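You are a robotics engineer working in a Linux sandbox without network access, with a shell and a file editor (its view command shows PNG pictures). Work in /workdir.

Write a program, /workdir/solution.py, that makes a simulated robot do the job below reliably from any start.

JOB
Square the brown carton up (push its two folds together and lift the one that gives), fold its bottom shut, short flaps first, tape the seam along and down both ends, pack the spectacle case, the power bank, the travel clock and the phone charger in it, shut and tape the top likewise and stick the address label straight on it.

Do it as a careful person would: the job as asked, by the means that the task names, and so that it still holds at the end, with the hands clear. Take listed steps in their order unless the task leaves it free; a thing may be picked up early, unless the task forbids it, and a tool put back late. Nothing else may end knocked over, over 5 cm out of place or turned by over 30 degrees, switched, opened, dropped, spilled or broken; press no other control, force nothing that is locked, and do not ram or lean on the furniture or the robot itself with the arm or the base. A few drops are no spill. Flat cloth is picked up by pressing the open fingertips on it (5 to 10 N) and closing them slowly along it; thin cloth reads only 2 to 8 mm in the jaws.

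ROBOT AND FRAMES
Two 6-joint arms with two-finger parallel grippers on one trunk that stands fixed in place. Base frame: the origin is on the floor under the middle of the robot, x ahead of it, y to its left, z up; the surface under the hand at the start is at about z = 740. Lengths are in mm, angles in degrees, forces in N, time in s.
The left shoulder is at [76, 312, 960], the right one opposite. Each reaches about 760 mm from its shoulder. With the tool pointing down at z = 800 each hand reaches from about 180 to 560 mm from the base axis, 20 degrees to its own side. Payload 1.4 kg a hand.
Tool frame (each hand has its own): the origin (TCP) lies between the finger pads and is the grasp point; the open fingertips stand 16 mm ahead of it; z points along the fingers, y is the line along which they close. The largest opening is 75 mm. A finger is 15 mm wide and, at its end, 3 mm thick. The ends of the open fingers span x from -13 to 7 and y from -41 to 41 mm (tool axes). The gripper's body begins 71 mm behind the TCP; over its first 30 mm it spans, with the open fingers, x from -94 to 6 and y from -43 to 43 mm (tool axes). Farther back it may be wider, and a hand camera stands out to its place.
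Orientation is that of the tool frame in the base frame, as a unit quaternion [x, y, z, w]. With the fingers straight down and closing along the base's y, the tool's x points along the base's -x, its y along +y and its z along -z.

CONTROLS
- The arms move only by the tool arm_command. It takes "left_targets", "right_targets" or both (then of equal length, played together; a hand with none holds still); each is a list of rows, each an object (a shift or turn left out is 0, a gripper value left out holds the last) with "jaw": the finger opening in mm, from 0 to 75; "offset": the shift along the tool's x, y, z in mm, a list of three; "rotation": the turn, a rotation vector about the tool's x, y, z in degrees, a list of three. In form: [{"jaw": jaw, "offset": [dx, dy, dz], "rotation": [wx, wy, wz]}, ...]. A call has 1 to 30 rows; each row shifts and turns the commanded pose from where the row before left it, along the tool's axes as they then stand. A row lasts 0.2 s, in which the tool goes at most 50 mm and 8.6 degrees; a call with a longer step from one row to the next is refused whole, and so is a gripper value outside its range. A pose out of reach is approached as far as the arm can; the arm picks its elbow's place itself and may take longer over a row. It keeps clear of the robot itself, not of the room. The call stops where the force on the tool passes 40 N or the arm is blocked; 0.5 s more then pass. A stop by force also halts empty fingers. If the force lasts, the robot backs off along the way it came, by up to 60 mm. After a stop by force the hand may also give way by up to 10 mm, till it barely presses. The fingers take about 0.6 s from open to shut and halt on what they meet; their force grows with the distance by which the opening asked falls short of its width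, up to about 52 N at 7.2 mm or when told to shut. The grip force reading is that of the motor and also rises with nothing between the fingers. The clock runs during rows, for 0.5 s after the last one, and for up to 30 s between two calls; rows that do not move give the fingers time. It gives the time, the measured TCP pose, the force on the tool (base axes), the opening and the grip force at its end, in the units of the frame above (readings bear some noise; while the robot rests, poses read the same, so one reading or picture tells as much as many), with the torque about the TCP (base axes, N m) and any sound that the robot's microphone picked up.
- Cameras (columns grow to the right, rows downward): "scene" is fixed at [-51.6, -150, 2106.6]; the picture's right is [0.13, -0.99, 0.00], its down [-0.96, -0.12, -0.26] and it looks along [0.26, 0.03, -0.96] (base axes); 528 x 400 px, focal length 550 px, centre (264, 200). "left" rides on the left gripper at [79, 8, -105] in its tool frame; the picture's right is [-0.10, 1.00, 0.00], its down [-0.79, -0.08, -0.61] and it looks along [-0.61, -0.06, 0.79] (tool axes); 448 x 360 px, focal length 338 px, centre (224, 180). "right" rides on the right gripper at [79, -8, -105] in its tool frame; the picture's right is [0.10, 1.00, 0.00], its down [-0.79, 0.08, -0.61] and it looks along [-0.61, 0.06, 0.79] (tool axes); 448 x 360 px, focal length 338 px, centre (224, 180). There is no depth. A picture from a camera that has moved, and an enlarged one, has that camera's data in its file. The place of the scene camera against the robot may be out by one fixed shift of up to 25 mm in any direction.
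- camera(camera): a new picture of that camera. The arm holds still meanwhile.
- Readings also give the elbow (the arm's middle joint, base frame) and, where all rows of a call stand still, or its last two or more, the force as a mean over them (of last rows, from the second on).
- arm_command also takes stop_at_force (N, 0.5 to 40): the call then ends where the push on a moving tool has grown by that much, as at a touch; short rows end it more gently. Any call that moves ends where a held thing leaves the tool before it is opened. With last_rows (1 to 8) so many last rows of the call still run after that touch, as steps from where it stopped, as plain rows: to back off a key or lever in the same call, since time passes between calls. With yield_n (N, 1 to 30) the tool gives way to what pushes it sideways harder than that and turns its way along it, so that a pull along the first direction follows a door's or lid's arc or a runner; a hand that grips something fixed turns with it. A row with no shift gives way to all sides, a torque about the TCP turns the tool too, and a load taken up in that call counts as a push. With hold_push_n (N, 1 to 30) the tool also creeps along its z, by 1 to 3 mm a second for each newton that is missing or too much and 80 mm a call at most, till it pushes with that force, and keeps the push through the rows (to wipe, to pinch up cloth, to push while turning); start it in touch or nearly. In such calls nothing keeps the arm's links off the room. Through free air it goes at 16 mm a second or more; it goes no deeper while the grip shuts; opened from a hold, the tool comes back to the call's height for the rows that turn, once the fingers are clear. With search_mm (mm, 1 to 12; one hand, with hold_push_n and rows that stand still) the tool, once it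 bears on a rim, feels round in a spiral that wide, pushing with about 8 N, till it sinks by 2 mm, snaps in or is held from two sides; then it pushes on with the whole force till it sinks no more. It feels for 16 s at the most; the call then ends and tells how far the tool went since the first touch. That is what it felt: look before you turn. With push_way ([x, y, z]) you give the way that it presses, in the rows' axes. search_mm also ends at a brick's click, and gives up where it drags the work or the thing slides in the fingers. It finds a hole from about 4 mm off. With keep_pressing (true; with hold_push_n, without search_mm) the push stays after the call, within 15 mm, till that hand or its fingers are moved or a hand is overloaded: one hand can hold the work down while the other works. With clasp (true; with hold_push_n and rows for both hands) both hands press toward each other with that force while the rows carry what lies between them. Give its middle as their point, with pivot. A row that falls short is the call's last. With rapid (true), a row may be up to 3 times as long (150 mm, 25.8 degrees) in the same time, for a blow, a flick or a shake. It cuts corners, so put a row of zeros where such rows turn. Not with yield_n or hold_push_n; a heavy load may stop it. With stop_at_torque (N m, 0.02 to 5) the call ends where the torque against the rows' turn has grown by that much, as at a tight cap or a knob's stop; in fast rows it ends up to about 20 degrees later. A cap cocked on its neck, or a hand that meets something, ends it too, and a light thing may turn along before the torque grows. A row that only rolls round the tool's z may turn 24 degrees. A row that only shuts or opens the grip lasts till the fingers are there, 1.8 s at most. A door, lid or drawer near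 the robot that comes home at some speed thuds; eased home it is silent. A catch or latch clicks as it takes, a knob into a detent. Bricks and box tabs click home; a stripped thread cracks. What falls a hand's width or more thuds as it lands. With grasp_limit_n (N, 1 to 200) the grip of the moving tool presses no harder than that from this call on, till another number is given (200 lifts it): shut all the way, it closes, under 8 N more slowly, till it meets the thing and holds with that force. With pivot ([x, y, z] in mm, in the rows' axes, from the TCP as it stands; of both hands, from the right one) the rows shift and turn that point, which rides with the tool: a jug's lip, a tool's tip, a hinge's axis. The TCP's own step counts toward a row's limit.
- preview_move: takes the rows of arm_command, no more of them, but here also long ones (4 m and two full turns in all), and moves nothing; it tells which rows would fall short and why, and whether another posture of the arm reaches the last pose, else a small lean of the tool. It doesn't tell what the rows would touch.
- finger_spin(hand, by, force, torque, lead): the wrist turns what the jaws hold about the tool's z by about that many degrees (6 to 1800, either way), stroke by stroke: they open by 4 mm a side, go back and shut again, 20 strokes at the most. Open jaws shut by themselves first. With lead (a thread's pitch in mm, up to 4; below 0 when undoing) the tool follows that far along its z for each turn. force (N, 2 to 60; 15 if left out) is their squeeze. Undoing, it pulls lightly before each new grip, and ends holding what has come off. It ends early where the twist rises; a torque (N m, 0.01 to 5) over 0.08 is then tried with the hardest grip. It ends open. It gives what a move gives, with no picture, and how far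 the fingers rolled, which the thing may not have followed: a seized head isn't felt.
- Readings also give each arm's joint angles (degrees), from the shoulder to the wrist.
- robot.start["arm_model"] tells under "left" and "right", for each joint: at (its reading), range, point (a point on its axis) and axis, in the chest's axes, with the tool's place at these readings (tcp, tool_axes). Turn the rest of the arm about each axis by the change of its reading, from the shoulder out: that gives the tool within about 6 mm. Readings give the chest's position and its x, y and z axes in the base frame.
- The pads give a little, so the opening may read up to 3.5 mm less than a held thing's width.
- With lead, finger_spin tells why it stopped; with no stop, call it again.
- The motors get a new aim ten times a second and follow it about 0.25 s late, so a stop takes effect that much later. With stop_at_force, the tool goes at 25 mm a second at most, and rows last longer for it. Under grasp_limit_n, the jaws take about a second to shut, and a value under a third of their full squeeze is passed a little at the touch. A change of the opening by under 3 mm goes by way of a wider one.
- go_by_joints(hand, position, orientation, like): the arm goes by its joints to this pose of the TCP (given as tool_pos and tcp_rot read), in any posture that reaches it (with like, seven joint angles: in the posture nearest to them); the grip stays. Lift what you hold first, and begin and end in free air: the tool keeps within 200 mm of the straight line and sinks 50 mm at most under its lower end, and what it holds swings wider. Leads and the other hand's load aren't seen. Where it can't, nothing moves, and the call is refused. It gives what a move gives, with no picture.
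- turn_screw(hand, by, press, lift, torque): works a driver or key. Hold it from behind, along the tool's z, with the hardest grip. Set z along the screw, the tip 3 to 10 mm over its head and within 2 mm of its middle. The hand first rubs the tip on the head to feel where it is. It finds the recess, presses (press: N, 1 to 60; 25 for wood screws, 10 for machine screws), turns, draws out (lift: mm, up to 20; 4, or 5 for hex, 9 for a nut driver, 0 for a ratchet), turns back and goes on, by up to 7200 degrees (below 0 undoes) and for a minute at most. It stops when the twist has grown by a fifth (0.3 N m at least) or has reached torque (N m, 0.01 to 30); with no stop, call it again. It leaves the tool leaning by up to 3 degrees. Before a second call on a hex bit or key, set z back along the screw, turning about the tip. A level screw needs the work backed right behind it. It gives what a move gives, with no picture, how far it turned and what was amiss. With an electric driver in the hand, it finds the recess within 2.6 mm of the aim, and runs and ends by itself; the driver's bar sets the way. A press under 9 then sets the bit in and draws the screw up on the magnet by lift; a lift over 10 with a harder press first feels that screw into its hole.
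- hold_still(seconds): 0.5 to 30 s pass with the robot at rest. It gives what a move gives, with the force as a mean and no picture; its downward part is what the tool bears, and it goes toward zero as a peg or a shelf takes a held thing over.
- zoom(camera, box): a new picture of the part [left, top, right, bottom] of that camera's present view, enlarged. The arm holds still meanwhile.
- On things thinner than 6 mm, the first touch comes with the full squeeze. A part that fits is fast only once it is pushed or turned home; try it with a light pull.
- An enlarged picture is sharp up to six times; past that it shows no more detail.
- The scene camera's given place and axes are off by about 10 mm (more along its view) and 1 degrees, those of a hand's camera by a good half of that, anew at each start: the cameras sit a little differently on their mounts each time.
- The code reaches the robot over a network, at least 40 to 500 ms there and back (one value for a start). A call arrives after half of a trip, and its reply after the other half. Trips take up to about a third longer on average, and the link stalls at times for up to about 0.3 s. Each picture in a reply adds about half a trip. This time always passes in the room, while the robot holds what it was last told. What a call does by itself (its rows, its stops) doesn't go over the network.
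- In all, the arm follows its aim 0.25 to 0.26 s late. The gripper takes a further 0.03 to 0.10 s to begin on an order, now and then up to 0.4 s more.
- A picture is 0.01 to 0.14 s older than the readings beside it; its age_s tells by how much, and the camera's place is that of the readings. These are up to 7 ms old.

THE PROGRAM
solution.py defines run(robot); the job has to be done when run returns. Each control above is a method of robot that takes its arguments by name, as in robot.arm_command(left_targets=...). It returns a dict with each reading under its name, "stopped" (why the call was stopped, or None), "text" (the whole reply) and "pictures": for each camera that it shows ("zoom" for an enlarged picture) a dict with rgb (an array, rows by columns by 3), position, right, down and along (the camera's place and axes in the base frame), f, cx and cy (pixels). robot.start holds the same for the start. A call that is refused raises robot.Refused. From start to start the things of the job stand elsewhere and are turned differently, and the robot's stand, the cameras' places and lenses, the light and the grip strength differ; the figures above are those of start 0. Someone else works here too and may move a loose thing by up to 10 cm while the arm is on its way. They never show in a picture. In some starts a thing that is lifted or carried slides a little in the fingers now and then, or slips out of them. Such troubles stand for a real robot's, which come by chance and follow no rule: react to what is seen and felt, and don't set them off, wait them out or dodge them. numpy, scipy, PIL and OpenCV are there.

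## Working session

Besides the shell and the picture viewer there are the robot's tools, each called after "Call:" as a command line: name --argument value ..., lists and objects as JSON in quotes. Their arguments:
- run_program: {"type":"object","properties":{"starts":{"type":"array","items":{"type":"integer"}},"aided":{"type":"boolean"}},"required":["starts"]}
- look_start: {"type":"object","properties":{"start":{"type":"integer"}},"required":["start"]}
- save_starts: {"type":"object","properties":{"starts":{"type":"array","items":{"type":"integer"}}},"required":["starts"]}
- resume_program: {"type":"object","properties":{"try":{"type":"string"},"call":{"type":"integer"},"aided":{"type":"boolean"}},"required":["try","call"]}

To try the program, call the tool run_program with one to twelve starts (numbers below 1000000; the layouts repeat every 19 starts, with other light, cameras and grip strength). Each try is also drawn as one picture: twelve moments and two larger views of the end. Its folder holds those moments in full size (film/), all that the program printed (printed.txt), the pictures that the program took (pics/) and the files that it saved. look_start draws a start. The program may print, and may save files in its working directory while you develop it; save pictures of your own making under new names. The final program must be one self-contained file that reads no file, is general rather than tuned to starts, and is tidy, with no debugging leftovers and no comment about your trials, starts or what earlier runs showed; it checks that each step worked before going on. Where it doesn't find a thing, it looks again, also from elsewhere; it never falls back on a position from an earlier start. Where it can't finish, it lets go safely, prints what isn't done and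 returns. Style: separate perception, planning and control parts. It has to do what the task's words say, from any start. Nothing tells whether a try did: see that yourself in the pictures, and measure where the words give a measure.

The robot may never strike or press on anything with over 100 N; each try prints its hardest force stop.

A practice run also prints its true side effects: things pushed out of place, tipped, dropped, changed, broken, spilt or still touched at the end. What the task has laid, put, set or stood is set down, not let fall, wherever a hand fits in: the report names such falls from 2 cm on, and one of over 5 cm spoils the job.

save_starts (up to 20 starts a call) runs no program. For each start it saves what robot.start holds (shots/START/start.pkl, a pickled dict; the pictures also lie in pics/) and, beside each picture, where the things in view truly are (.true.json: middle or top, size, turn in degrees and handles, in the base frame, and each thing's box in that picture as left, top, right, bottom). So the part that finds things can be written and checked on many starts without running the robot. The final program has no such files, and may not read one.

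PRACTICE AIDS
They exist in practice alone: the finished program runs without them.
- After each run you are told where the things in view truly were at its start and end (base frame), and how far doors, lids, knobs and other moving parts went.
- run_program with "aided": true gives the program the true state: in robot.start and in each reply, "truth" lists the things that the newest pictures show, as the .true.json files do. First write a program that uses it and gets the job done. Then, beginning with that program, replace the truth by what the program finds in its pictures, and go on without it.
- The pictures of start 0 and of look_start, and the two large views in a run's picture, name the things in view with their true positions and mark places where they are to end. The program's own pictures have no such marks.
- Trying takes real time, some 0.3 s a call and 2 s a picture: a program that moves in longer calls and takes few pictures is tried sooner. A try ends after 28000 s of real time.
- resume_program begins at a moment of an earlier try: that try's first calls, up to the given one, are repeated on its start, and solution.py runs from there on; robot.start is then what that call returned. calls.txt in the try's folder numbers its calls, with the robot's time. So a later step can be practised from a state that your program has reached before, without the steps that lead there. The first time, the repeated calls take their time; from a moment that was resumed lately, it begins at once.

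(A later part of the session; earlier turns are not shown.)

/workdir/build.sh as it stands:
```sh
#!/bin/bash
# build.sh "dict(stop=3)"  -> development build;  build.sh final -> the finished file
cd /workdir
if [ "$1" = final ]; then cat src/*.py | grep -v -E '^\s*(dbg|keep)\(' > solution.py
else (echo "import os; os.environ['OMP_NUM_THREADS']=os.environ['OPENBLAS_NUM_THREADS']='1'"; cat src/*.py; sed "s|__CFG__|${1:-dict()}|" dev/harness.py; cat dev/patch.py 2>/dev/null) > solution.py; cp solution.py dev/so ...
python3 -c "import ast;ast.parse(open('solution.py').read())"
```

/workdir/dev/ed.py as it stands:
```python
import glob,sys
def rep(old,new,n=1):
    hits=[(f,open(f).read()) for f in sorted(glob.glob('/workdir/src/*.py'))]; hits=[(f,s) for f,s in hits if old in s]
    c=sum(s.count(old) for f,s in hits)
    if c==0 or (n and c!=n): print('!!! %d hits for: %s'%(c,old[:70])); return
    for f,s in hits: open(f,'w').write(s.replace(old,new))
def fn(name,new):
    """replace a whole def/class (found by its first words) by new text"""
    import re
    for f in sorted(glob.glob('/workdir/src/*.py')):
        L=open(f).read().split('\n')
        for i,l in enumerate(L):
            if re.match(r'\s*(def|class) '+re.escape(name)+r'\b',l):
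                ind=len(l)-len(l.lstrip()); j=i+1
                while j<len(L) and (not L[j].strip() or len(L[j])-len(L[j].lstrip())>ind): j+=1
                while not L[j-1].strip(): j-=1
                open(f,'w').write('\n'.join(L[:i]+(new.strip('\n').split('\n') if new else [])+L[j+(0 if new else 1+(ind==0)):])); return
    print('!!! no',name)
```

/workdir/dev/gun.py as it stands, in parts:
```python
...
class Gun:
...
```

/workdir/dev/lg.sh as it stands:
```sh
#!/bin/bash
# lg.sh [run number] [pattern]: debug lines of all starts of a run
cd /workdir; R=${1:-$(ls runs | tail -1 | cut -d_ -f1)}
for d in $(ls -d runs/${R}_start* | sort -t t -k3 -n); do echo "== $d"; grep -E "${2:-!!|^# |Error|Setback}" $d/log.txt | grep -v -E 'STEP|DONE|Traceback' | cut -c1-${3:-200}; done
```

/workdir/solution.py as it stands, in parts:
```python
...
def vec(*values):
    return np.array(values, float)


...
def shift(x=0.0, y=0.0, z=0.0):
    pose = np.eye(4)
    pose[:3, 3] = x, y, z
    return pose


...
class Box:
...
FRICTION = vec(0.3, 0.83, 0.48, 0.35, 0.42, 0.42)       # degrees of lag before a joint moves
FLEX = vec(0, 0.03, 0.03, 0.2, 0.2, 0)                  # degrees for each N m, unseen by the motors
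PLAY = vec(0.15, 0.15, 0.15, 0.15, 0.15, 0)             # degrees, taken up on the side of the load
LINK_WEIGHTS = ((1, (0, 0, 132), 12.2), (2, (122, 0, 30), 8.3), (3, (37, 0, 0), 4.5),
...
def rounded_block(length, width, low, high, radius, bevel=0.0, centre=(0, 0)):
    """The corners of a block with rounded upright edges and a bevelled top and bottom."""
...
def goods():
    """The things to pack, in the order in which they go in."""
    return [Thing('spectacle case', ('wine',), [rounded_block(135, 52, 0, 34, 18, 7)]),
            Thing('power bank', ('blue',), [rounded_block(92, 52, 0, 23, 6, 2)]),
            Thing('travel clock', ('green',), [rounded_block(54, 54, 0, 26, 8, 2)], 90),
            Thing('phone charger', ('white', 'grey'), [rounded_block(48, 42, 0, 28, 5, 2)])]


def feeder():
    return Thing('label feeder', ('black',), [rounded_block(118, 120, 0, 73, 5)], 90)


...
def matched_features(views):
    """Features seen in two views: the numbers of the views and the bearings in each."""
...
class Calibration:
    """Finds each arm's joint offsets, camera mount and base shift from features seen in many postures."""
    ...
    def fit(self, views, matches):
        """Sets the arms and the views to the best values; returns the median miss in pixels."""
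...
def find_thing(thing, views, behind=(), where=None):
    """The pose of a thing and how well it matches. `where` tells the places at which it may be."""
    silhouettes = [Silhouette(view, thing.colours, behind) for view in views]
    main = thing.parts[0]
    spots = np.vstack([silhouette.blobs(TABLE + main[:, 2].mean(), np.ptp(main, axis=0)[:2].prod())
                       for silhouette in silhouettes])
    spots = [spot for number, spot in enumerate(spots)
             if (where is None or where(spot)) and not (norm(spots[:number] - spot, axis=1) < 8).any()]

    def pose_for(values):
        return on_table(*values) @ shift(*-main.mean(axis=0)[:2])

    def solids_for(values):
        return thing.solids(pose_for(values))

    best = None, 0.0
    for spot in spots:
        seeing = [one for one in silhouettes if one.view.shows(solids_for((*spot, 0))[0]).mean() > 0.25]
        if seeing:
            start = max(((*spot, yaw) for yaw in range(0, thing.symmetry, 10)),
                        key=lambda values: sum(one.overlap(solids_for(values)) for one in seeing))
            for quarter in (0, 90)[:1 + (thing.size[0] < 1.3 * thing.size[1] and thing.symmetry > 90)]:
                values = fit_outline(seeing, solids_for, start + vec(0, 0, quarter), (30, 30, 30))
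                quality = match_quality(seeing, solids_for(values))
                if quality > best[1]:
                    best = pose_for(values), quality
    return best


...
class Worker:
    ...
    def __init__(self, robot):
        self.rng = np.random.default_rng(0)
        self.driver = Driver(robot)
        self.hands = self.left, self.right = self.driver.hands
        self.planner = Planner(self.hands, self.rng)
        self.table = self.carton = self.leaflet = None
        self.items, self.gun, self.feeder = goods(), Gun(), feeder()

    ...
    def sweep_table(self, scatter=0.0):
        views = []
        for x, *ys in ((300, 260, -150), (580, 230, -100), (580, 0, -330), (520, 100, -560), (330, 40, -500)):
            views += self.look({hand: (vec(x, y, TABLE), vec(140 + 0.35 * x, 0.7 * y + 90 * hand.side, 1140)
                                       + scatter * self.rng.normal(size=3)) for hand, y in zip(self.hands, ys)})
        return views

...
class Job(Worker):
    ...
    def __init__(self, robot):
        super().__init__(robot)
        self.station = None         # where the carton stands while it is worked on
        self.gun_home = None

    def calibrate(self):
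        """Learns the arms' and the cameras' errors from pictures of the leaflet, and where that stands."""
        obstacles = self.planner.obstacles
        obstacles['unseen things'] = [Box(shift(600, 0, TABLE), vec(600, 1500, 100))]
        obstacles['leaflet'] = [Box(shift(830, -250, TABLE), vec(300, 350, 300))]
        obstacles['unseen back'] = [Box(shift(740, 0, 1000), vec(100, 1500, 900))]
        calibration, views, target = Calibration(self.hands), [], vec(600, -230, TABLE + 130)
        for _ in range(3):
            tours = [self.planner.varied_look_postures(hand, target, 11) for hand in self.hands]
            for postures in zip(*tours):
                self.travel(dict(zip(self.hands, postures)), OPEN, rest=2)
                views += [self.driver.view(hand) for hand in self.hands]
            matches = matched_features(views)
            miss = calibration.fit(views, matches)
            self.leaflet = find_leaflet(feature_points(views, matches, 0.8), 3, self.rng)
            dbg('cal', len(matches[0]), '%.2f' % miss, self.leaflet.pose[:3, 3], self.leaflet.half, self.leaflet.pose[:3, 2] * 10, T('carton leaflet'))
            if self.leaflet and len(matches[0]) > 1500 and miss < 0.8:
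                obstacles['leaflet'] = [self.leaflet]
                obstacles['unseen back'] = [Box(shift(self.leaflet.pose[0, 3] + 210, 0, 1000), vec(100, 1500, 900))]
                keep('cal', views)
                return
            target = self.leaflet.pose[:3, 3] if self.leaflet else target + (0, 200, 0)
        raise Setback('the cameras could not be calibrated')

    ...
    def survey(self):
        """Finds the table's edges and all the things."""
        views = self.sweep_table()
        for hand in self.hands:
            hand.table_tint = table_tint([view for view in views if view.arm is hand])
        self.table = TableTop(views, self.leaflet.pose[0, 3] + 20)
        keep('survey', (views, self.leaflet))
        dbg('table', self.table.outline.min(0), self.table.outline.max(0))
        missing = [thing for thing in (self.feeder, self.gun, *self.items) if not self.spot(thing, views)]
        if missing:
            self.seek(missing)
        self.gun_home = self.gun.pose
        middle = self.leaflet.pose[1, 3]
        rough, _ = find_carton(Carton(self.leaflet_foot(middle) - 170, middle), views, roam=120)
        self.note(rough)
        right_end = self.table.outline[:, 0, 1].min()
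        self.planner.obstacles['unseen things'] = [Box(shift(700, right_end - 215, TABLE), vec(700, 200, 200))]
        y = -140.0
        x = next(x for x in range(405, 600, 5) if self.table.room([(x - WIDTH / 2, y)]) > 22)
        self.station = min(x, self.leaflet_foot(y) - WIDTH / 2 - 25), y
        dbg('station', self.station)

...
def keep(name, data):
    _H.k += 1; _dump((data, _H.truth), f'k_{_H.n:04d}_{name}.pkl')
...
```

```bash
cd /workdir && cat > /tmp/e.py <<'EOF'
import sys; sys.path.insert(0,'dev')
from ed import *
rep("FLEX = vec(0, 0.03, 0.03, 0.2, 0.2, 0)                  #","FLEX = vec(0.06, 0.06, 0.06, 0.33, 0.2, 0.2)            #")
rep("PLAY = vec(0.15, 0.15, 0.15, 0.15, 0.15, 0)             #","PLAY = vec(0.15, 0.25, 0.12, 0.1, 0.13, 0)              #")
fn('feeder','''
class Feeder(Thing):
    """The label feeder, known by the white label that lies on it. Its frame is under the middle of the label."""

    LABEL = vec(114, 76, 75)    # the label's length and width, and its height over the table

    def __init__(self):
        length, width, height = self.LABEL
        super().__init__('address label', ('white', 'grey'), [rounded_block(length, width, height - 0.5, height, 2)])

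    def boxes(self, pose=None):
        pose = self.pose if pose is None else pose
        return [Box(pose @ shift(26, 0, 37), vec(60, 60, 38)), *super().boxes(pose)]
''')
rep("goods(), Gun(), feeder()","goods(), Gun(), Feeder()")
rep("for yaw in range(0, thing.symmetry, 10)),","for yaw in range(-thing.symmetry // 2, thing.symmetry // 2, 10)),")
rep("""                keep('cal', views)
                return
""","""                keep('cal', views)
                self.views = views
                return
""")
rep("""        views = self.sweep_table()
        for hand in self.hands:
""","""        views = self.sweep_table()
        Calibration(self.hands).fit(self.views + views, matched_features(self.views + views))
        for hand in self.hands:
""")
rep("""        self.gun_home = None

""","""        self.gun_home = None
        self.views = []             # the pictures taken for the calibration

""")
EOF
python3 /tmp/e.py; ./build.sh "dict(stop=5)"; cat dev/gun.py; for r in 029 030 032 035 037 038; do echo "#### $r"; grep -v -E '^(import|from|sys)' runs/${r}_start9/solution.py | cut -c1-210; done
```

```text
from lab import *
G0=np.array([[0,0,-1],[0,-1,0],[-1,0,0.]]).T
class Gun:
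    def __init__(s,tau=0,gx=-190,gz=-10):
        t=np.radians(tau); s.R=rz(2.2)@frame([np.sin(t),0,-np.cos(t)],[1,0,0]); s.p=A(gx,32+(gx+165)*.038,gz)
        s.com=s.R.T@(A(-125,48,0)-s.p); s.roller=s.R.T@(-s.p)
    def tool(s,o,G): return np.array(o,float)+G@s.p,G@s.R
    def work(s,psi,phi): return rz(psi)@rx(-phi)@G0
    def of(s,p,R): G=R@s.R.T; return p-G@s.p,G
    def cmd(s,o,G,F=(0,0,0),W=3.7):
        p,R=s.tool(o,G); M=np.cross(R@(s.com-s.roller)/1000,[0,0,W])
        return lean('right',p,R,A(*F)+[0,0,W],at=s.roller,M=M)
def look(h,X,d,dist,x=None):
    """tool pose whose camera looks at X along d"""
    s=SIDE[h]; al=unit([-.61,-.06*s,.79]); C=frame(al,[1,0,0])
    Rs=[frame(d,x)@C.T] if x is not None else [frame(d,[1,.3,.1])@rz(a)@C.T for a in range(0,360,10)]
    return max([(np.array(X,float)-unit(d)*dist-R@[79,8*s,-105],R) for R in Rs],key=lambda c:margin(h,*c))
def trueroller(L,g):
    t=L.truth['red tape gun']; o,G=g.of(*L.pose('right')); c=A(*t['centre']); d=unit(A(*t['handles'][0])-c); m=unit(G@[-93.3,-16.8,0])
    G2=Rot.align_vectors([d],[m])[0].as_matrix()@G
    return c+G2@[141.5,-51,0],G2
BAND=A(.3,.83,.48,.35,.42,.42)
class Taper:
    def __init__(s,L,W,psi):
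        s.L=L; s.W=A(W[0],W[1],0); s.psi=psi; s.g=g=Gun(15,-198,2); g.p[1]-=14; g.roller=g.R.T@-g.p; s.off=np.zeros(6); s.q=None; s.x=0
    def go(s,y,z,phi,F=(0,0),q=0,step=8,**k):
        L,g=s.L,s.g; o=s.W+rz(s.psi)@[s.x,y,z]; G=g.work(s.psi,phi)
        q0=ik('right',*g.tool(o,G))
        if s.q is not None: s.off=np.clip(s.off+2*(q0-s.q),-BAND,BAND)
        s.q=q0; c=fk('right',ik('right',*g.cmd(o,G,rz(s.psi)@[0,*F]))+s.off)[:2]
        L.go(right=c,step=step,turn=4,**k); o,G=trueroller(L,g); loc=lambda o:(rz(-s.psi)@(o-s.W)).round().astype(int)
        if not q or L.extra(): print(L.n,(y,z,phi,F),loc(g.of(*L.pose('right'))[0]),'true',loc(o),rv(G@g.work(s.psi,0).T).round().astype(int),'F',A(*L.last['right_force']).round().astype(int),L.truth['brown carton']['centre'][:2],L.extra())
#### 029
@lab(9,('027_start9',105))
def run(L):
    H={'right':A(400,-267,912),'left':A(392,-46,912)}
    def at(h,a,r=52,F=0):
        s=SIDE[h]; u=A(0,-s,0); R=rx(-s*np.interp(a,[0,100,140,160],[35,20,12,5 if s>0 else -5]))@ry(-10)@DOWN
        a=np.radians(a); n=-u*np.cos(a)+[0,0,np.sin(a)]
        return lean(h,H[h]+r*(u*np.sin(a)+[0,0,np.cos(a)])+3*n-R@[2,0,16],R,-F*n)+(0,)
    def go(a,F=0,**k):
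        L.go(**{h:at(h,a,F=F) for h in SIDE},step=6,**k); print(L.n,a,L.st('left'),L.st('right'),L.truth['left bottom flap']['now'],L.truth['right bottom flap']['now'])
    go(130,4);go(130,4);L.call('hold_still',seconds=20);go(130,4);go(100);go(60)
    go(100,2);go(130,4);go(145,4);go(160,4);go(130);go(100);go(60)
    L.go(**{h:(L.cmd[h][0]+[0,70*SIDE[h],50],L.cmd[h][1]) for h in SIDE}); L.call('hold_still',seconds=20); L.cam('scene'); print(L.n,L.ang())
#### 030
@lab(9,('029_start9',121))
def run(L):
    RR={'left':ry(-25)@rx(-42)@rz(-90)@DOWN,'right':rx(32)@rz(-90)@DOWN}
    H={'left':A(341,-150,916),'right':A(493,-165,916)}
    def at(h,a,r=52,F=0):
        s=SIDE[h]; u=A(s,0,0); R=RR[h] if s>0 else ry(np.interp(a,[0,40],[-15,0]))@RR[h]
        a=np.radians(a); n=-u*np.cos(a)+[0,0,np.sin(a)]
        return lean(h,H[h]+r*(u*np.sin(a)+[0,0,np.cos(a)])+5*n-R@[2,0,17],R,-n*F)+(0,)
    L.jm('left',at('left',-20)[0]+[0,150,20],RR['left']); L.jm('right',at('right',-20)[0]+[-60,-130,0],at('right',-20)[1]); L.mv('right',d=[60,0,0])
    for a,F in((-20,0),(0,0),(10,4),(30,7),(50,7),(70,7),(90,8),(100,12),(100,12),(70,0),(40,0),(10,0)):
        L.go(**{h:at(h,a,F=F) for h in SIDE},step=8,wait=15*(a==100)); print(L.n,a,L.st('left'),L.st('right'),L.ang())
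    L.go(**{h:(L.cmd[h][0]+[0,150*SIDE[h],0],L.cmd[h][1]) for h in SIDE}); L.cam('scene'); print(L.n,L.ang())
#### 032
@lab(9,('031_start9',151))
def run(L):
    RL=rx(-42)@rz(-90)@DOWN; RR=rx(32)@rz(-90)@DOWN
    def l(x,z,F=(0,0,0),y=-25,**k):
        L.go(left=lean('left',A(x-21,y,z)-RL@[2,0,17],RL,F)+(36,),step=8,**k); print(L.n,L.st('left'),L.ang())
    l(462,921,(3,0,-6)); l(460,920,(0,0,-18),wait=10)
    L.mv('right',A(460,-170,945),RR); L.mv('right',d=[-30,-150,30]); L.cam('scene'); print(L.n,L.st('left'),L.ang())
    W=A(*L.truth['right wall']['centre']); psi=L.truth['brown carton']['yaw']+90
    g=Gun(15,-195,-8); o=A(363,-634,769)+rz(9)@[141.5,-51,0]; p,R=g.tool(o,rz(9))
    L.gj('right',p+[0,0,130],R)
    L.mv('right',p+[0,0,40],jaw=60); L.mv('right',p+[0,4,0],step=6,wait=2); L.jaw('right',0); L.mv('right',d=[0,0,250],step=20); print(L.n,L.st('right'))
    g=Gun(15,-195,-4)
    def at(y,z,phi,F=(0,0,0)): return g.cmd(A(W[0],W[1],0)+rz(psi)@[0,y-2,z],g.work(psi,phi),rz(psi)@F)
    def go(*a,**k):
        L.go(right=at(*a),step=6,turn=3,**k); print(L.n,L.st('right'),g.of(*L.pose('right'))[0],L.ang(),L.extra())
    L.jm('right',*at(-150,880,-10)); go(-30,872,-10); go(-12,872,-10); go(-12,872,-10,(0,5,0),wait=3); L.cam('left')
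    go(-12,895,-10,(0,4,0));go(-12,918,-10,(0,3,0));go(-8,927,0,(0,2,-2));go(5,930,10,(0,2,-5)); L.cam('left')
    go(40,930,10,(0,2,-5));go(80,930,10,(0,2,-5)); L.cam('left'); go(80,950,10); go(70,980,10);L.cam('left'); L.zoomat(W+[0,50,50],150)
#### 035
@lab(9,('032_start9',164))
def run(L):
    T=Taper(L,(427,-206),-3); go=T.go
    z=lambda:L.call('zoom',camera='left',box=[130,100,330,260])
    go(-40,868,-25); go(-12,868,-25); go(-12,868,-25,(4,0),wait=3)
    go(-12,895,-25,(3,2)); go(-12,918,-25,(3,2)); go(-10,930,-25,(0,2)); go(5,932,-20,(2,0)); go(15,930,-20,(2,-6)); z()
    go(70,930,-20,(2,-6));go(140,930,-20,(2,-6)); z()
    L.go(left=(L.pose('left')[0],L.pose('left')[1]),step=10); L.mv('left',d=[0,20,30],step=8); L.mv('left',d=[0,100,30]); print(L.n,L.ang())
    go(140,945,-20); RL=rx(-65)@rz(-90)@DOWN
    L.mv('left',A(440,70,850),RL,75); L.mv('left',A(440,38,850),step=8)
    L.go(**{h:(L.cmd[h][0]+[0,-90,0],L.cmd[h][1]) for h in SIDE},step=8); print(L.n,L.ang(),L.extra())
    c=L.truth['inside']; T.psi=c['yaw']+90; T.W=A(*c['top'][:2],0)+rz(T.psi)@[0,-113,0]; print('!',T.W,T.psi)
    if 'dry' in sys.argv[0]: T.W=A(427,-296,0)
    L.mv('left',d=[0,100,60]); L.jm('left',*look('left',(430,-70,890),(.3,-1,-.05),430))
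    go(180,930,0,(2,-6));go(215,930,20,(2,-6)); L.cam('left'); print(L.ang())
    go(222,930,65,(2,-4)); go(236,926,70,(2,-1)); go(240,910,70,(0,-2)); L.cam('left'); go(239,890,70,(-1,-2)); go(239,860,70,(-1,-2)); L.cam('left')
    for phi in(60,50,40,30): go(240,858,phi,(0,-2))
    go(270,858,30); L.cam('left'); go(290,1000,0); L.cam('left'); print(L.ang())
#### 037
@lab(9,('036_start9',189))
def run(L):
    T=Taper(L,(427,-291),0); go=T.go; T.x=-10
    go(222,930,78,(0,-3))
    R=rz(-50)@ry(-30)@rz(45)@DOWN; p=A(385,-140,918)-R[:,2]*16
    plan(L,'left',p+[0,0,30],R,[(A(427,-178,829),np.eye(3),A(79,114,89))],T.g)
    L.go(left=lean('left',p,R,(0,0,-15)),step=8); print(L.st('left'),L.extra())
    go(232,927,78,(-.5,-2)); go(238,918,78,(-1,0)); go(239,905,75,(-1,0)); go(239,890,72,(-2,0)); go(239,875,70,(-3,0)); go(239,860,70,(-4,0));go(239,845,70,(-5,0))
    print(L.ang())
    for y in(239,250,260,270,285): go(y,850,70-(y-239)/3)
    L.zoomat((427,-60,900),150)
#### 038
@lab(9,('037_start9',201))
def run(L):
    T=Taper(L,(427,-297),0); go=T.go; T.x=-10
    p,R=L.pose('left'); L.mv('left',p+[0,0,25],R,step=15)
    plan(L,'left',*look('left',(430,-70,890),(.2,-1,-.25),580),[(A(427,-178,829),np.eye(3),A(79,114,89))],T.g)
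    z=lambda:L.zoomat((427,-30,890),70)
    go(255,856,65); z(); go(275,856,55); z(); go(295,856,45); z(); go(315,856,35); z(); go(335,856,25); z(); go(355,860,15); z(); go(375,900,5); z()
    go(300,1000,0,step=20); go(-100,1030,0,step=25)
    p=L.cam('left'); u=proj(p,(427,-75,890)); L.call('zoom',camera='left',box=[int(v) for v in(u[0]-62,u[1]-50,u[0]+62,u[1]+50)])
```

Call:
run_program --starts '[0,9]' --aided true

```text
start 0: the program ran to its end; ended at 143 s after 83 calls; force stops 0; side effects: none; picture: runs/057_start0/film.png
truly, at the start (base frame, mm): spectacle case middle [346.0, 208.0, 757.0], turned -148.0 degrees; brown carton inside top [226.0, -117.0, 818.0], turned -85.0 degrees; power bank middle [306.0, 68.0, 751.0], turned -61.0 degrees; travel clock middle [428.0, 79.0, 753.0], turned 6.0 degrees; phone charger middle [523.0, 230.0, 754.0], turned -112.0 degrees; address label middle [530.0, 94.0, 815.0], turned -96.0 degrees; brown carton left wall middle [267.0, -78.0, 748.0], turned to 2.0 degrees (shut 90.0, open 0.0); brown carton back wall middle [283.0, -262.0, 751.0], turned to 178.0 degrees (shut 90.0, open 0.0); brown carton front top flap middle [359.0, -105.0, 742.0], turned to 0.0 degrees (shut 90.0, open 0.0); brown carton left top flap middle [352.0, -70.0, 748.0], turned to 0.0 degrees (shut 90.0, open 0.0); brown carton back top flap middle [372.0, -254.0, 751.0], turned to 0.0 degrees (shut 90.0, open 0.0); brown carton left bottom flap middle [183.0, -85.0, 748.0], turned to 0.0 degrees (shut 90.0, open 0.0); brown carton front bottom flap middle [182.0, -120.0, 742.0], turned to 0.0 degrees (shut 90.0, open 0.0); brown carton back bottom flap middle [195.0, -270.0, 751.0], turned to 0.0 degrees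 (shut 90.0, open 0.0); carton leaflet middle [569.0, -210.0, 883.0], turned -90.0 degrees; label feeder middle [556.0, 91.0, 777.0], turned -96.0 degrees
truly, at the end (base frame, mm): brown carton middle [270.0, -113.0, 742.0], turned -85.0 degrees; spectacle case middle [346.0, 208.0, 757.0], turned -148.0 degrees; brown carton inside top [226.0, -117.0, 818.0], turned -85.0 degrees; power bank middle [415.0, 319.0, 751.0], turned -91.0 degrees; travel clock middle [428.0, 79.0, 753.0], turned 6.0 degrees; phone charger middle [523.0, 230.0, 754.0], turned -112.0 degrees; address label middle [530.0, 94.0, 815.0], turned -96.0 degrees; brown carton right wall middle [286.0, -297.0, 744.0], turned to 2.0 degrees (shut 90.0, open 0.0); brown carton left wall middle [267.0, -78.0, 748.0], turned to 2.0 degrees (shut 90.0, open 0.0); brown carton right top flap middle [371.0, -290.0, 744.0], turned to -0.0 degrees (shut 90.0, open 0.0); brown carton left top flap middle [352.0, -70.0, 748.0], turned to 0.0 degrees (shut 90.0, open 0.0); brown carton back wall middle [283.0, -262.0, 751.0], turned to 178.0 degrees (shut 90.0, open 0.0); brown carton left bottom flap middle [183.0, -85.0, 748.0], turned to 0.0 degrees (shut 90.0, open 0.0); brown carton back top flap middle [372.0, -254.0, 751.0], turned to 0.0 degrees (shut 90.0, open 0.0); red tape gun middle [407.0, -537.0, 769.0], turned 13.0 degrees; brown carton front top flap middle [359.0, -105.0, 742.0], turned to 0.0 degrees (shut 90.0, open 0.0)
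truly, parts that move: brown carton left wall turns from 90 (shut) to 0 (open) degrees: 2 at the start, 2 to 2 on the way, 2 at the end; brown carton back wall turns from 90 (shut) to 0 (open) degrees: 178 at the start, 178 to 178 on the way, 178 at the end; brown carton front top flap turns from 90 (shut) to 0 (open) degrees: 0 at the start, 0 to 0 on the way, 0 at the end; brown carton left top flap turns from 90 (shut) to 0 (open) degrees: 0 at the start, 0 to 0 on the way, 0 at the end; brown carton back top flap turns from 90 (shut) to 0 (open) degrees: 0 at the start, 0 to 0 on the way, 0 at the end; brown carton left bottom flap turns from 90 (shut) to 0 (open) degrees: 0 at the start, 0 to 0 on the way, 0 at the end; brown carton front bottom flap turns from 90 (shut) to 0 (open) degrees: 0 at the start, 0 to 0 on the way, 0 at the end; brown carton back bottom flap turns from 90 (shut) to 0 (open) degrees: 0 at the start, 0 to 0 on the way, 0 at the end
1@43 2@59 3@76 FAIL 3 square up 83 Setback('an arm fell short of its way')
real 99 cpu 9

start 9: the program ran to its end; ended at 141 s after 89 calls; force stops 1, the hardest at 40 N; side effects: none; picture: runs/057_start9/film.png
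truly, at the start (base frame, mm): spectacle case middle [219.0, 194.0, 757.0], turned 149.0 degrees; brown carton inside top [295.0, -145.0, 818.0], turned -90.0 degrees; power bank middle [363.0, 45.0, 751.0], turned 102.0 degrees; travel clock middle [380.0, 220.0, 753.0], turned 115.0 degrees; phone charger middle [497.0, 243.0, 754.0], turned 21.0 degrees; address label middle [510.0, 120.0, 815.0], turned -90.0 degrees; brown carton left bottom flap middle [255.0, -110.0, 748.0], turned to 0.0 degrees (shut 90.0, open 0.0); brown carton left wall middle [340.0, -110.0, 748.0], turned to 2.0 degrees (shut 90.0, open 0.0); brown carton front bottom flap middle [251.0, -145.0, 742.0], turned to 0.0 degrees (shut 90.0, open 0.0); brown carton left top flap middle [425.0, -110.0, 748.0], turned to 0.0 degrees (shut 90.0, open 0.0); brown carton back wall middle [340.0, -295.0, 751.0], turned to 178.0 degrees (shut 90.0, open 0.0); brown carton back bottom flap middle [251.0, -295.0, 751.0], turned to 0.0 degrees (shut 90.0, open 0.0); brown carton front top flap middle [429.0, -145.0, 742.0], turned to 0.0 degrees (shut 90.0, open 0.0); brown carton back top flap middle [429.0, -295.0, 751.0], turned to 0.0 degrees (shut 90.0, open 0.0); carton leaflet middle [569.0, -210.0, 883.0], turned -90.0 degrees; label feeder middle [536.0, 120.0, 777.0], turned -90.0 degrees
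truly, at the end (base frame, mm): brown carton middle [341.0, -123.0, 742.0], turned -91.0 degrees; spectacle case middle [219.0, 194.0, 757.0], turned 149.0 degrees; brown carton inside top [297.0, -123.0, 818.0], turned -91.0 degrees; power bank middle [337.0, 141.0, 751.0], turned 89.0 degrees; travel clock middle [380.0, 220.0, 753.0], turned 115.0 degrees; phone charger middle [497.0, 243.0, 754.0], turned 21.0 degrees; address label middle [510.0, 120.0, 815.0], turned -90.0 degrees; brown carton right wall middle [339.0, -309.0, 744.0], turned to 2.0 degrees (shut 90.0, open 0.0); brown carton left wall middle [342.0, -88.0, 748.0], turned to 2.0 degrees (shut 90.0, open 0.0); brown carton left bottom flap middle [257.0, -87.0, 748.0], turned to 0.0 degrees (shut 90.0, open 0.0); brown carton right bottom flap middle [254.0, -307.0, 744.0], turned to -0.0 degrees (shut 90.0, open 0.0); brown carton back wall middle [339.0, -273.0, 751.0], turned to 178.0 degrees (shut 90.0, open 0.0); brown carton left top flap middle [427.0, -90.0, 748.0], turned to 0.0 degrees (shut 90.0, open 0.0); brown carton front bottom flap middle [253.0, -122.0, 742.0], turned to 0.0 degrees (shut 90.0, open 0.0); brown carton back bottom flap middle [251.0, -272.0, 751.0], turned to 0.0 degrees (shut 90.0, open 0.0); brown carton back top flap middle [428.0, -275.0, 751.0], turned to 0.0 degrees (shut 90.0, open 0.0)
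truly, parts that move: brown carton left bottom flap turns from 90 (shut) to 0 (open) degrees: 0 at the start, 0 to 0 on the way, 0 at the end; brown carton left wall turns from 90 (shut) to 0 (open) degrees: 2 at the start, 2 to 2 on the way, 2 at the end; brown carton front bottom flap turns from 90 (shut) to 0 (open) degrees: 0 at the start, 0 to 0 on the way, 0 at the end; brown carton left top flap turns from 90 (shut) to 0 (open) degrees: 0 at the start, 0 to 0 on the way, 0 at the end; brown carton back wall turns from 90 (shut) to 0 (open) degrees: 178 at the start, 178 to 178 on the way, 178 at the end; brown carton back bottom flap turns from 90 (shut) to 0 (open) degrees: 0 at the start, 0 to 0 on the way, 0 at the end; brown carton front top flap turns from 90 (shut) to 0 (open) degrees: 0 at the start, 0 to 0 on the way, 0 at the end; brown carton back top flap turns from 90 (shut) to 0 (open) degrees: 0 at the start, 0 to 0 on the way, 0 at the end
1@42 2@58 3@74 FAIL 3 square up 89 Setback('stopped in row 3 (left hand): the force on the tool passed its limit at 40 N (the readings are from after the stop); the commanded pose is now the measured one')
real 95 cpu 8
```

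```bash
cd /workdir && dev/lg.sh | grep -v -E "shift plan| cal | table "
```

```text
== runs/057_start0
# 42 values [  0.1   1.   -0.9   3.3   1.4   2.3   0.1   2.5 -10.3   0.7   0.   -0.1   0.9   2.2   1.    0.2   1.2  -0.2  -2.3   0.9  -0.7  -4.5   0.   -3.1   0.5  -0.   -0.1  -0.9  -2.2  -1. ]
# 58 values [ 0.1  0.1  0.1  2.8  1.2  2.1 -0.4  0.4 -4.6  0.2  0.1 -0.1 -0.5 -0.  -0.1  0.  -0.1 -0.1 -1.1  2.4 -1.2 -0.5 -0.7  0.4  0.2 -0.1 -0.2  0.5  0.   0.1]
# 58 spot address label 0.7 531,93/-6 err 1.0,-1.0/-0.4
# 58 spot tape gun 0.8 397,-539/13 err -10.1,-1.6/0.1
# 58 spot spectacle case 0.9 348,205/-58 err 2.2,-3.4/-0.3
# 58 spot power bank 0.8 310,61/30 err 3.8,-7.4/0.6
# 58 spot travel clock 0.8 430,71/12 err 2.4,-7.7/5.7
# 58 spot phone charger 0.9 515,230/157 err -7.9,-0.4/-0.7
# 58 station (np.float64(389.17766941051667), -140.0)
# 62 spot power bank 0.9 309,67/30 err 3.2,-1.3/1.2
# 67 grasp [ 1.1 -0.2  0.9]
# 79 carton 0.9 275,-186/7.4 c2.0 f[0 0 0 0] err [-4.6  1.6 -0.3] | bw:178 carton 270,-113,742 y-85 t0
# 79 squaring {x=14.5 left_tilt=29.9 left_late_tilt=53.2 left_lean=6.5 right_tilt=32.8 right_lean=-10.2} 18.1
83 arm l[261,26,764] w0 r[321,-400,759] w0 bw:178 carton 270,-113,742 y-85 t0 !! left hand out of reach, approached as far as the arm can: row 2 (row 2: the arm would meet the robot's body; short by 6
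    raise Setback(reply['stopped'] or 'an arm fell short of its way')
<run_path>.Setback: an arm fell short of its way
== runs/057_start9
# 41 values [ -0.1   0.2   0.1  -2.8   0.2   1.1   2.9   2.1  10.4   0.4  -0.1  -0.3   0.3   0.3  -1.5  -0.1   0.7  -0.1   0.8  -2.   -1.6   1.4  -1.1 -11.8   0.   -0.4  -0.5  -0.3  -0.3   1.5]
# 57 values [-0.  -0.  -0.  -0.5 -0.6  1.7  0.1 -0.5  0.8  0.1  0.  -0.1  0.   0.   0.   0.   0.   0.   0.   0.   0.   0.   0.   0.   0.   0.   0.   0.   0.   0. ]
# 57 spot address label 0.7 506,131/-1 err -4.1,11.5/-0.7
# 57 spot tape gun 0.8 378,-548/2 err 0.5,-5.2/-3.4
# 57 spot spectacle case 0.8 212,201/60 err -6.9,7.4/0.6
# 57 spot power bank 0.8 357,56/12 err -6.3,10.8/-0.5
# 57 spot travel clock 0.8 375,233/24 err -5.0,13.5/-1.5
# 57 spot phone charger 0.8 494,249/-68 err -3.5,6.1/0.6
# 57 station (np.float64(394.5348071193252), -140.0)
# 61 spot power bank 0.9 359,47/13 err -3.7,1.8/1.2
# 65 grasp [ 1.3 -1.3 -0.1]
# 77 carton 0.8 333,-210/0.8 c2.0 f[0 0 0 0] err [-8.1 10.2 -0.3] | bw:178 carton 340,-145,742 y-90 t0
# 77 squaring {x=1.4 left_tilt=34.5 left_late_tilt=51.9 left_lean=-8.4 right_tilt=30.8 right_lean=-19.7} 6.0
# 80 levels [  -6.1  210.5    0.2   -2.8 -205.     0.1]
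89 arm l[328,0,756] w0 r[330,-401,758] w0 bw:178 carton 341,-123,742 y-91 t0 !! stopped in row 3 (left hand): the force on the tool passed its limit at 40 N (the readings are from after the stop); the
    raise Setback(reply['stopped'] or 'an arm fell short of its way')
<run_path>.Setback: stopped in row 3 (left hand): the force on the tool passed its limit at 40 N (the readings are from after the stop); the commanded pose is now the measured one
```

```bash
cd /workdir && for r in 042 043; do echo "#### $r"; grep -v -E '^(import|from|sys)' runs/${r}_start9/solution.py | cut -c1-230; cut -c1-200 runs/${r}_start9/printed.txt | head -24; done
```

```text
#### 042
@lab(9,('041_start9',220))
def run(L):
    T=Taper(L,(427,-291),0); T.go(-250,1030,0,step=25)
    B=[(A(426,-199,829),np.eye(3),A(79,114,89))]
    R=frame((1,0,-.45),(0,1,0)); lab_=lambda:print(L.n,L.st('left'),{k:v for k,v in L.truth['address label'].items() if k not in('name','box')},L.extra())
    plan(L,'left',A(410,120,835),R,B,T.g,w=40); L.cam('left')
    L.mv('left',(452,120,822),step=10); lab_(); L.cam('left'); L.zoomat((490,120,815),80)
    L.jaw('left',0); lab_(); L.cam('left')
    L.mv('left',d=(-25,0,5),step=5); lab_(); L.cam('left')
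    L.mv('left',d=(-60,0,10),step=8); lab_(); L.cam('left')
    L.mv('left',d=(-30,0,60),step=8); lab_(); L.cam('left'); L.zoomat((410,120,880),100)
221 (-250, 1030, 0, (0, 0)) [  -2 -244 1037] true [   1 -232 1040] [-1 -2  0] F [ -4   7 -14] [349.0, -199.0] 
! clear 159 49 [ 48.5  31.8 143.7 -51.4 133.1 -65.1]
224 l p453,122,824 e1,2,2 r0,0,0 F-4,1,4 w40 {'centre': [510.0, 120.0, 815.0], 'size': [76.0, 114.0, 0.0], 'yaw': -90.0, 'tilt': 0, 'foot_top_z': [814.0, 816.0], 'n': 224} 
227 l p452,121,825 e0,1,3 r1,0,0 F-6,1,4 w0 {'centre': [511.0, 120.0, 822.0], 'size': [76.0, 114.0, 0.0], 'yaw': -90.0, 'tilt': 0, 'foot_top_z': [815.0, 828.0], 'n': 227} 
229 l p434,120,827 e7,0,0 r0,0,0 F2,0,-2 w0 {'centre': [495.0, 121.0, 822.0], 'size': [76.0, 114.0, 0.0], 'yaw': -90.0, 'tilt': 11, 'foot_top_z': [814.0, 830.0], 'n': 229} 
231 l p373,120,836 e6,0,-1 r0,0,0 F2,-1,-4 w0 {'centre': [433.0, 120.0, 826.0], 'size': [76.0, 114.0, 0.0], 'yaw': -90.0, 'tilt': 11, 'foot_top_z': [814.0, 838.0], 'n': 231} 
233 l p342,122,895 e5,2,-2 r1,1,-1 F2,1,-4 w0 {'centre': [393.0, 121.0, 862.0], 'size': [76.0, 114.0, 0.0], 'yaw': -90.0, 'tilt': 37, 'foot_top_z': [830.0, 895.0], 'n': 233} 
real 21 calls 235
#### 043
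@lab(9,('042_start9',235))
def run(L):
    T=Taper(L,(427,-291),0)
    B=[(A(426,-199,829),np.eye(3),A(79,114,89))]
    R=rz(-90)@frame((1,0,-.5),(0,1,0))
    def lab_(z=1):
        e=L.extra()
        if z: L.zoomat((410,-180,920),90)
        t=L.truth['address label']; print(L.n,L.st('left'),t['centre'],t['yaw'],t['tilt'],t['foot_top_z'],L.truth['brown carton']['centre'],e)
    L.mv('left',d=(0,0,130)); plan(L,'left',A(400,-174,1025),R,B,T.g,w=0); lab_()
    L.mv('left',(400,-174,990),step=6); lab_()
    L.mv('left',(400,-155,965),step=6); lab_(0)
    L.mv('left',(400,-146,945),step=6); lab_(0)
    L.mv('left',(400,-143,929),step=6); lab_(); L.cam('left')
    L.jaw('left',10); lab_(); L.cam('left')
    L.mv('left',d=(0,15,2),step=5); lab_(); L.cam('left')
    L.mv('left',d=(0,20,2),step=5); lab_()
    L.mv('left',d=(0,30,20),step=5); lab_(); L.cam('left')
! clear 40 83 [  47.7   25.3   91.7    7.1   53.  -112.1]
238 l p400,-172,1026 e0,2,1 r1,1,0 F-1,-1,1 w0 [392.0, -230.0, 989.0] -180.0 41 [955.0, 1024.0] [349.0, -199.0, 866.0] 
240 l p402,-174,998 e2,0,8 r0,0,0 F0,-1,2 w0 [394.0, -231.0, 961.0] -180.0 40 [927.0, 996.0] [349.0, -199.0, 866.0] 
241 l p403,-157,969 e3,-2,4 r0,0,0 F3,-4,0 w0 [395.0, -220.0, 943.0] -180.0 26 [919.0, 967.0] [349.0, -199.0, 866.0] 
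242 l p403,-147,953 e3,-1,8 r0,0,0 F3,-2,1 w0 [396.0, -212.0, 935.0] -180.0 16 [919.0, 951.0] [349.0, -199.0, 866.0] 
244 l p402,-145,938 e2,-2,8 r0,0,0 F1,-2,3 w0 [394.0, -212.0, 927.0] -180.0 1 [919.0, 936.0] [349.0, -199.0, 866.0] 
247 l p402,-145,937 e2,-2,8 r0,0,0 F0,-1,3 w10 [395.0, -211.0, 925.0] -179.0 2 [919.0, 932.0] [349.0, -200.0, 866.0] 
250 l p402,-132,930 e2,-4,-1 r0,0,-1 F2,-3,0 w10 [393.0, -198.0, 921.0] 179.0 2 [919.0, 924.0] [347.0, -186.0, 866.0] 
253 l p405,-110,930 e5,-2,-3 r0,0,0 F3,-3,-1 w10 [388.0, -190.0, 919.0] 176.0 1 [919.0, 920.0] [343.0, -176.0, 866.0] 
UNREACH 254 ('left', array([400., -78., 953.]), array([  37.8,   18.7,  117.7,   -7.1,   45. , -120. ]))
255 l p403,-94,944 e3,-16,-8 r0,0,1 F6,-6,-2 w10 [388.0, -190.0, 919.0] 176.0 1 [919.0, 920.0] [343.0, -176.0, 866.0] left hand out of reach, approached as far as the arm can: row 6 (row 6: joint 6 at
real 31 calls 256
```

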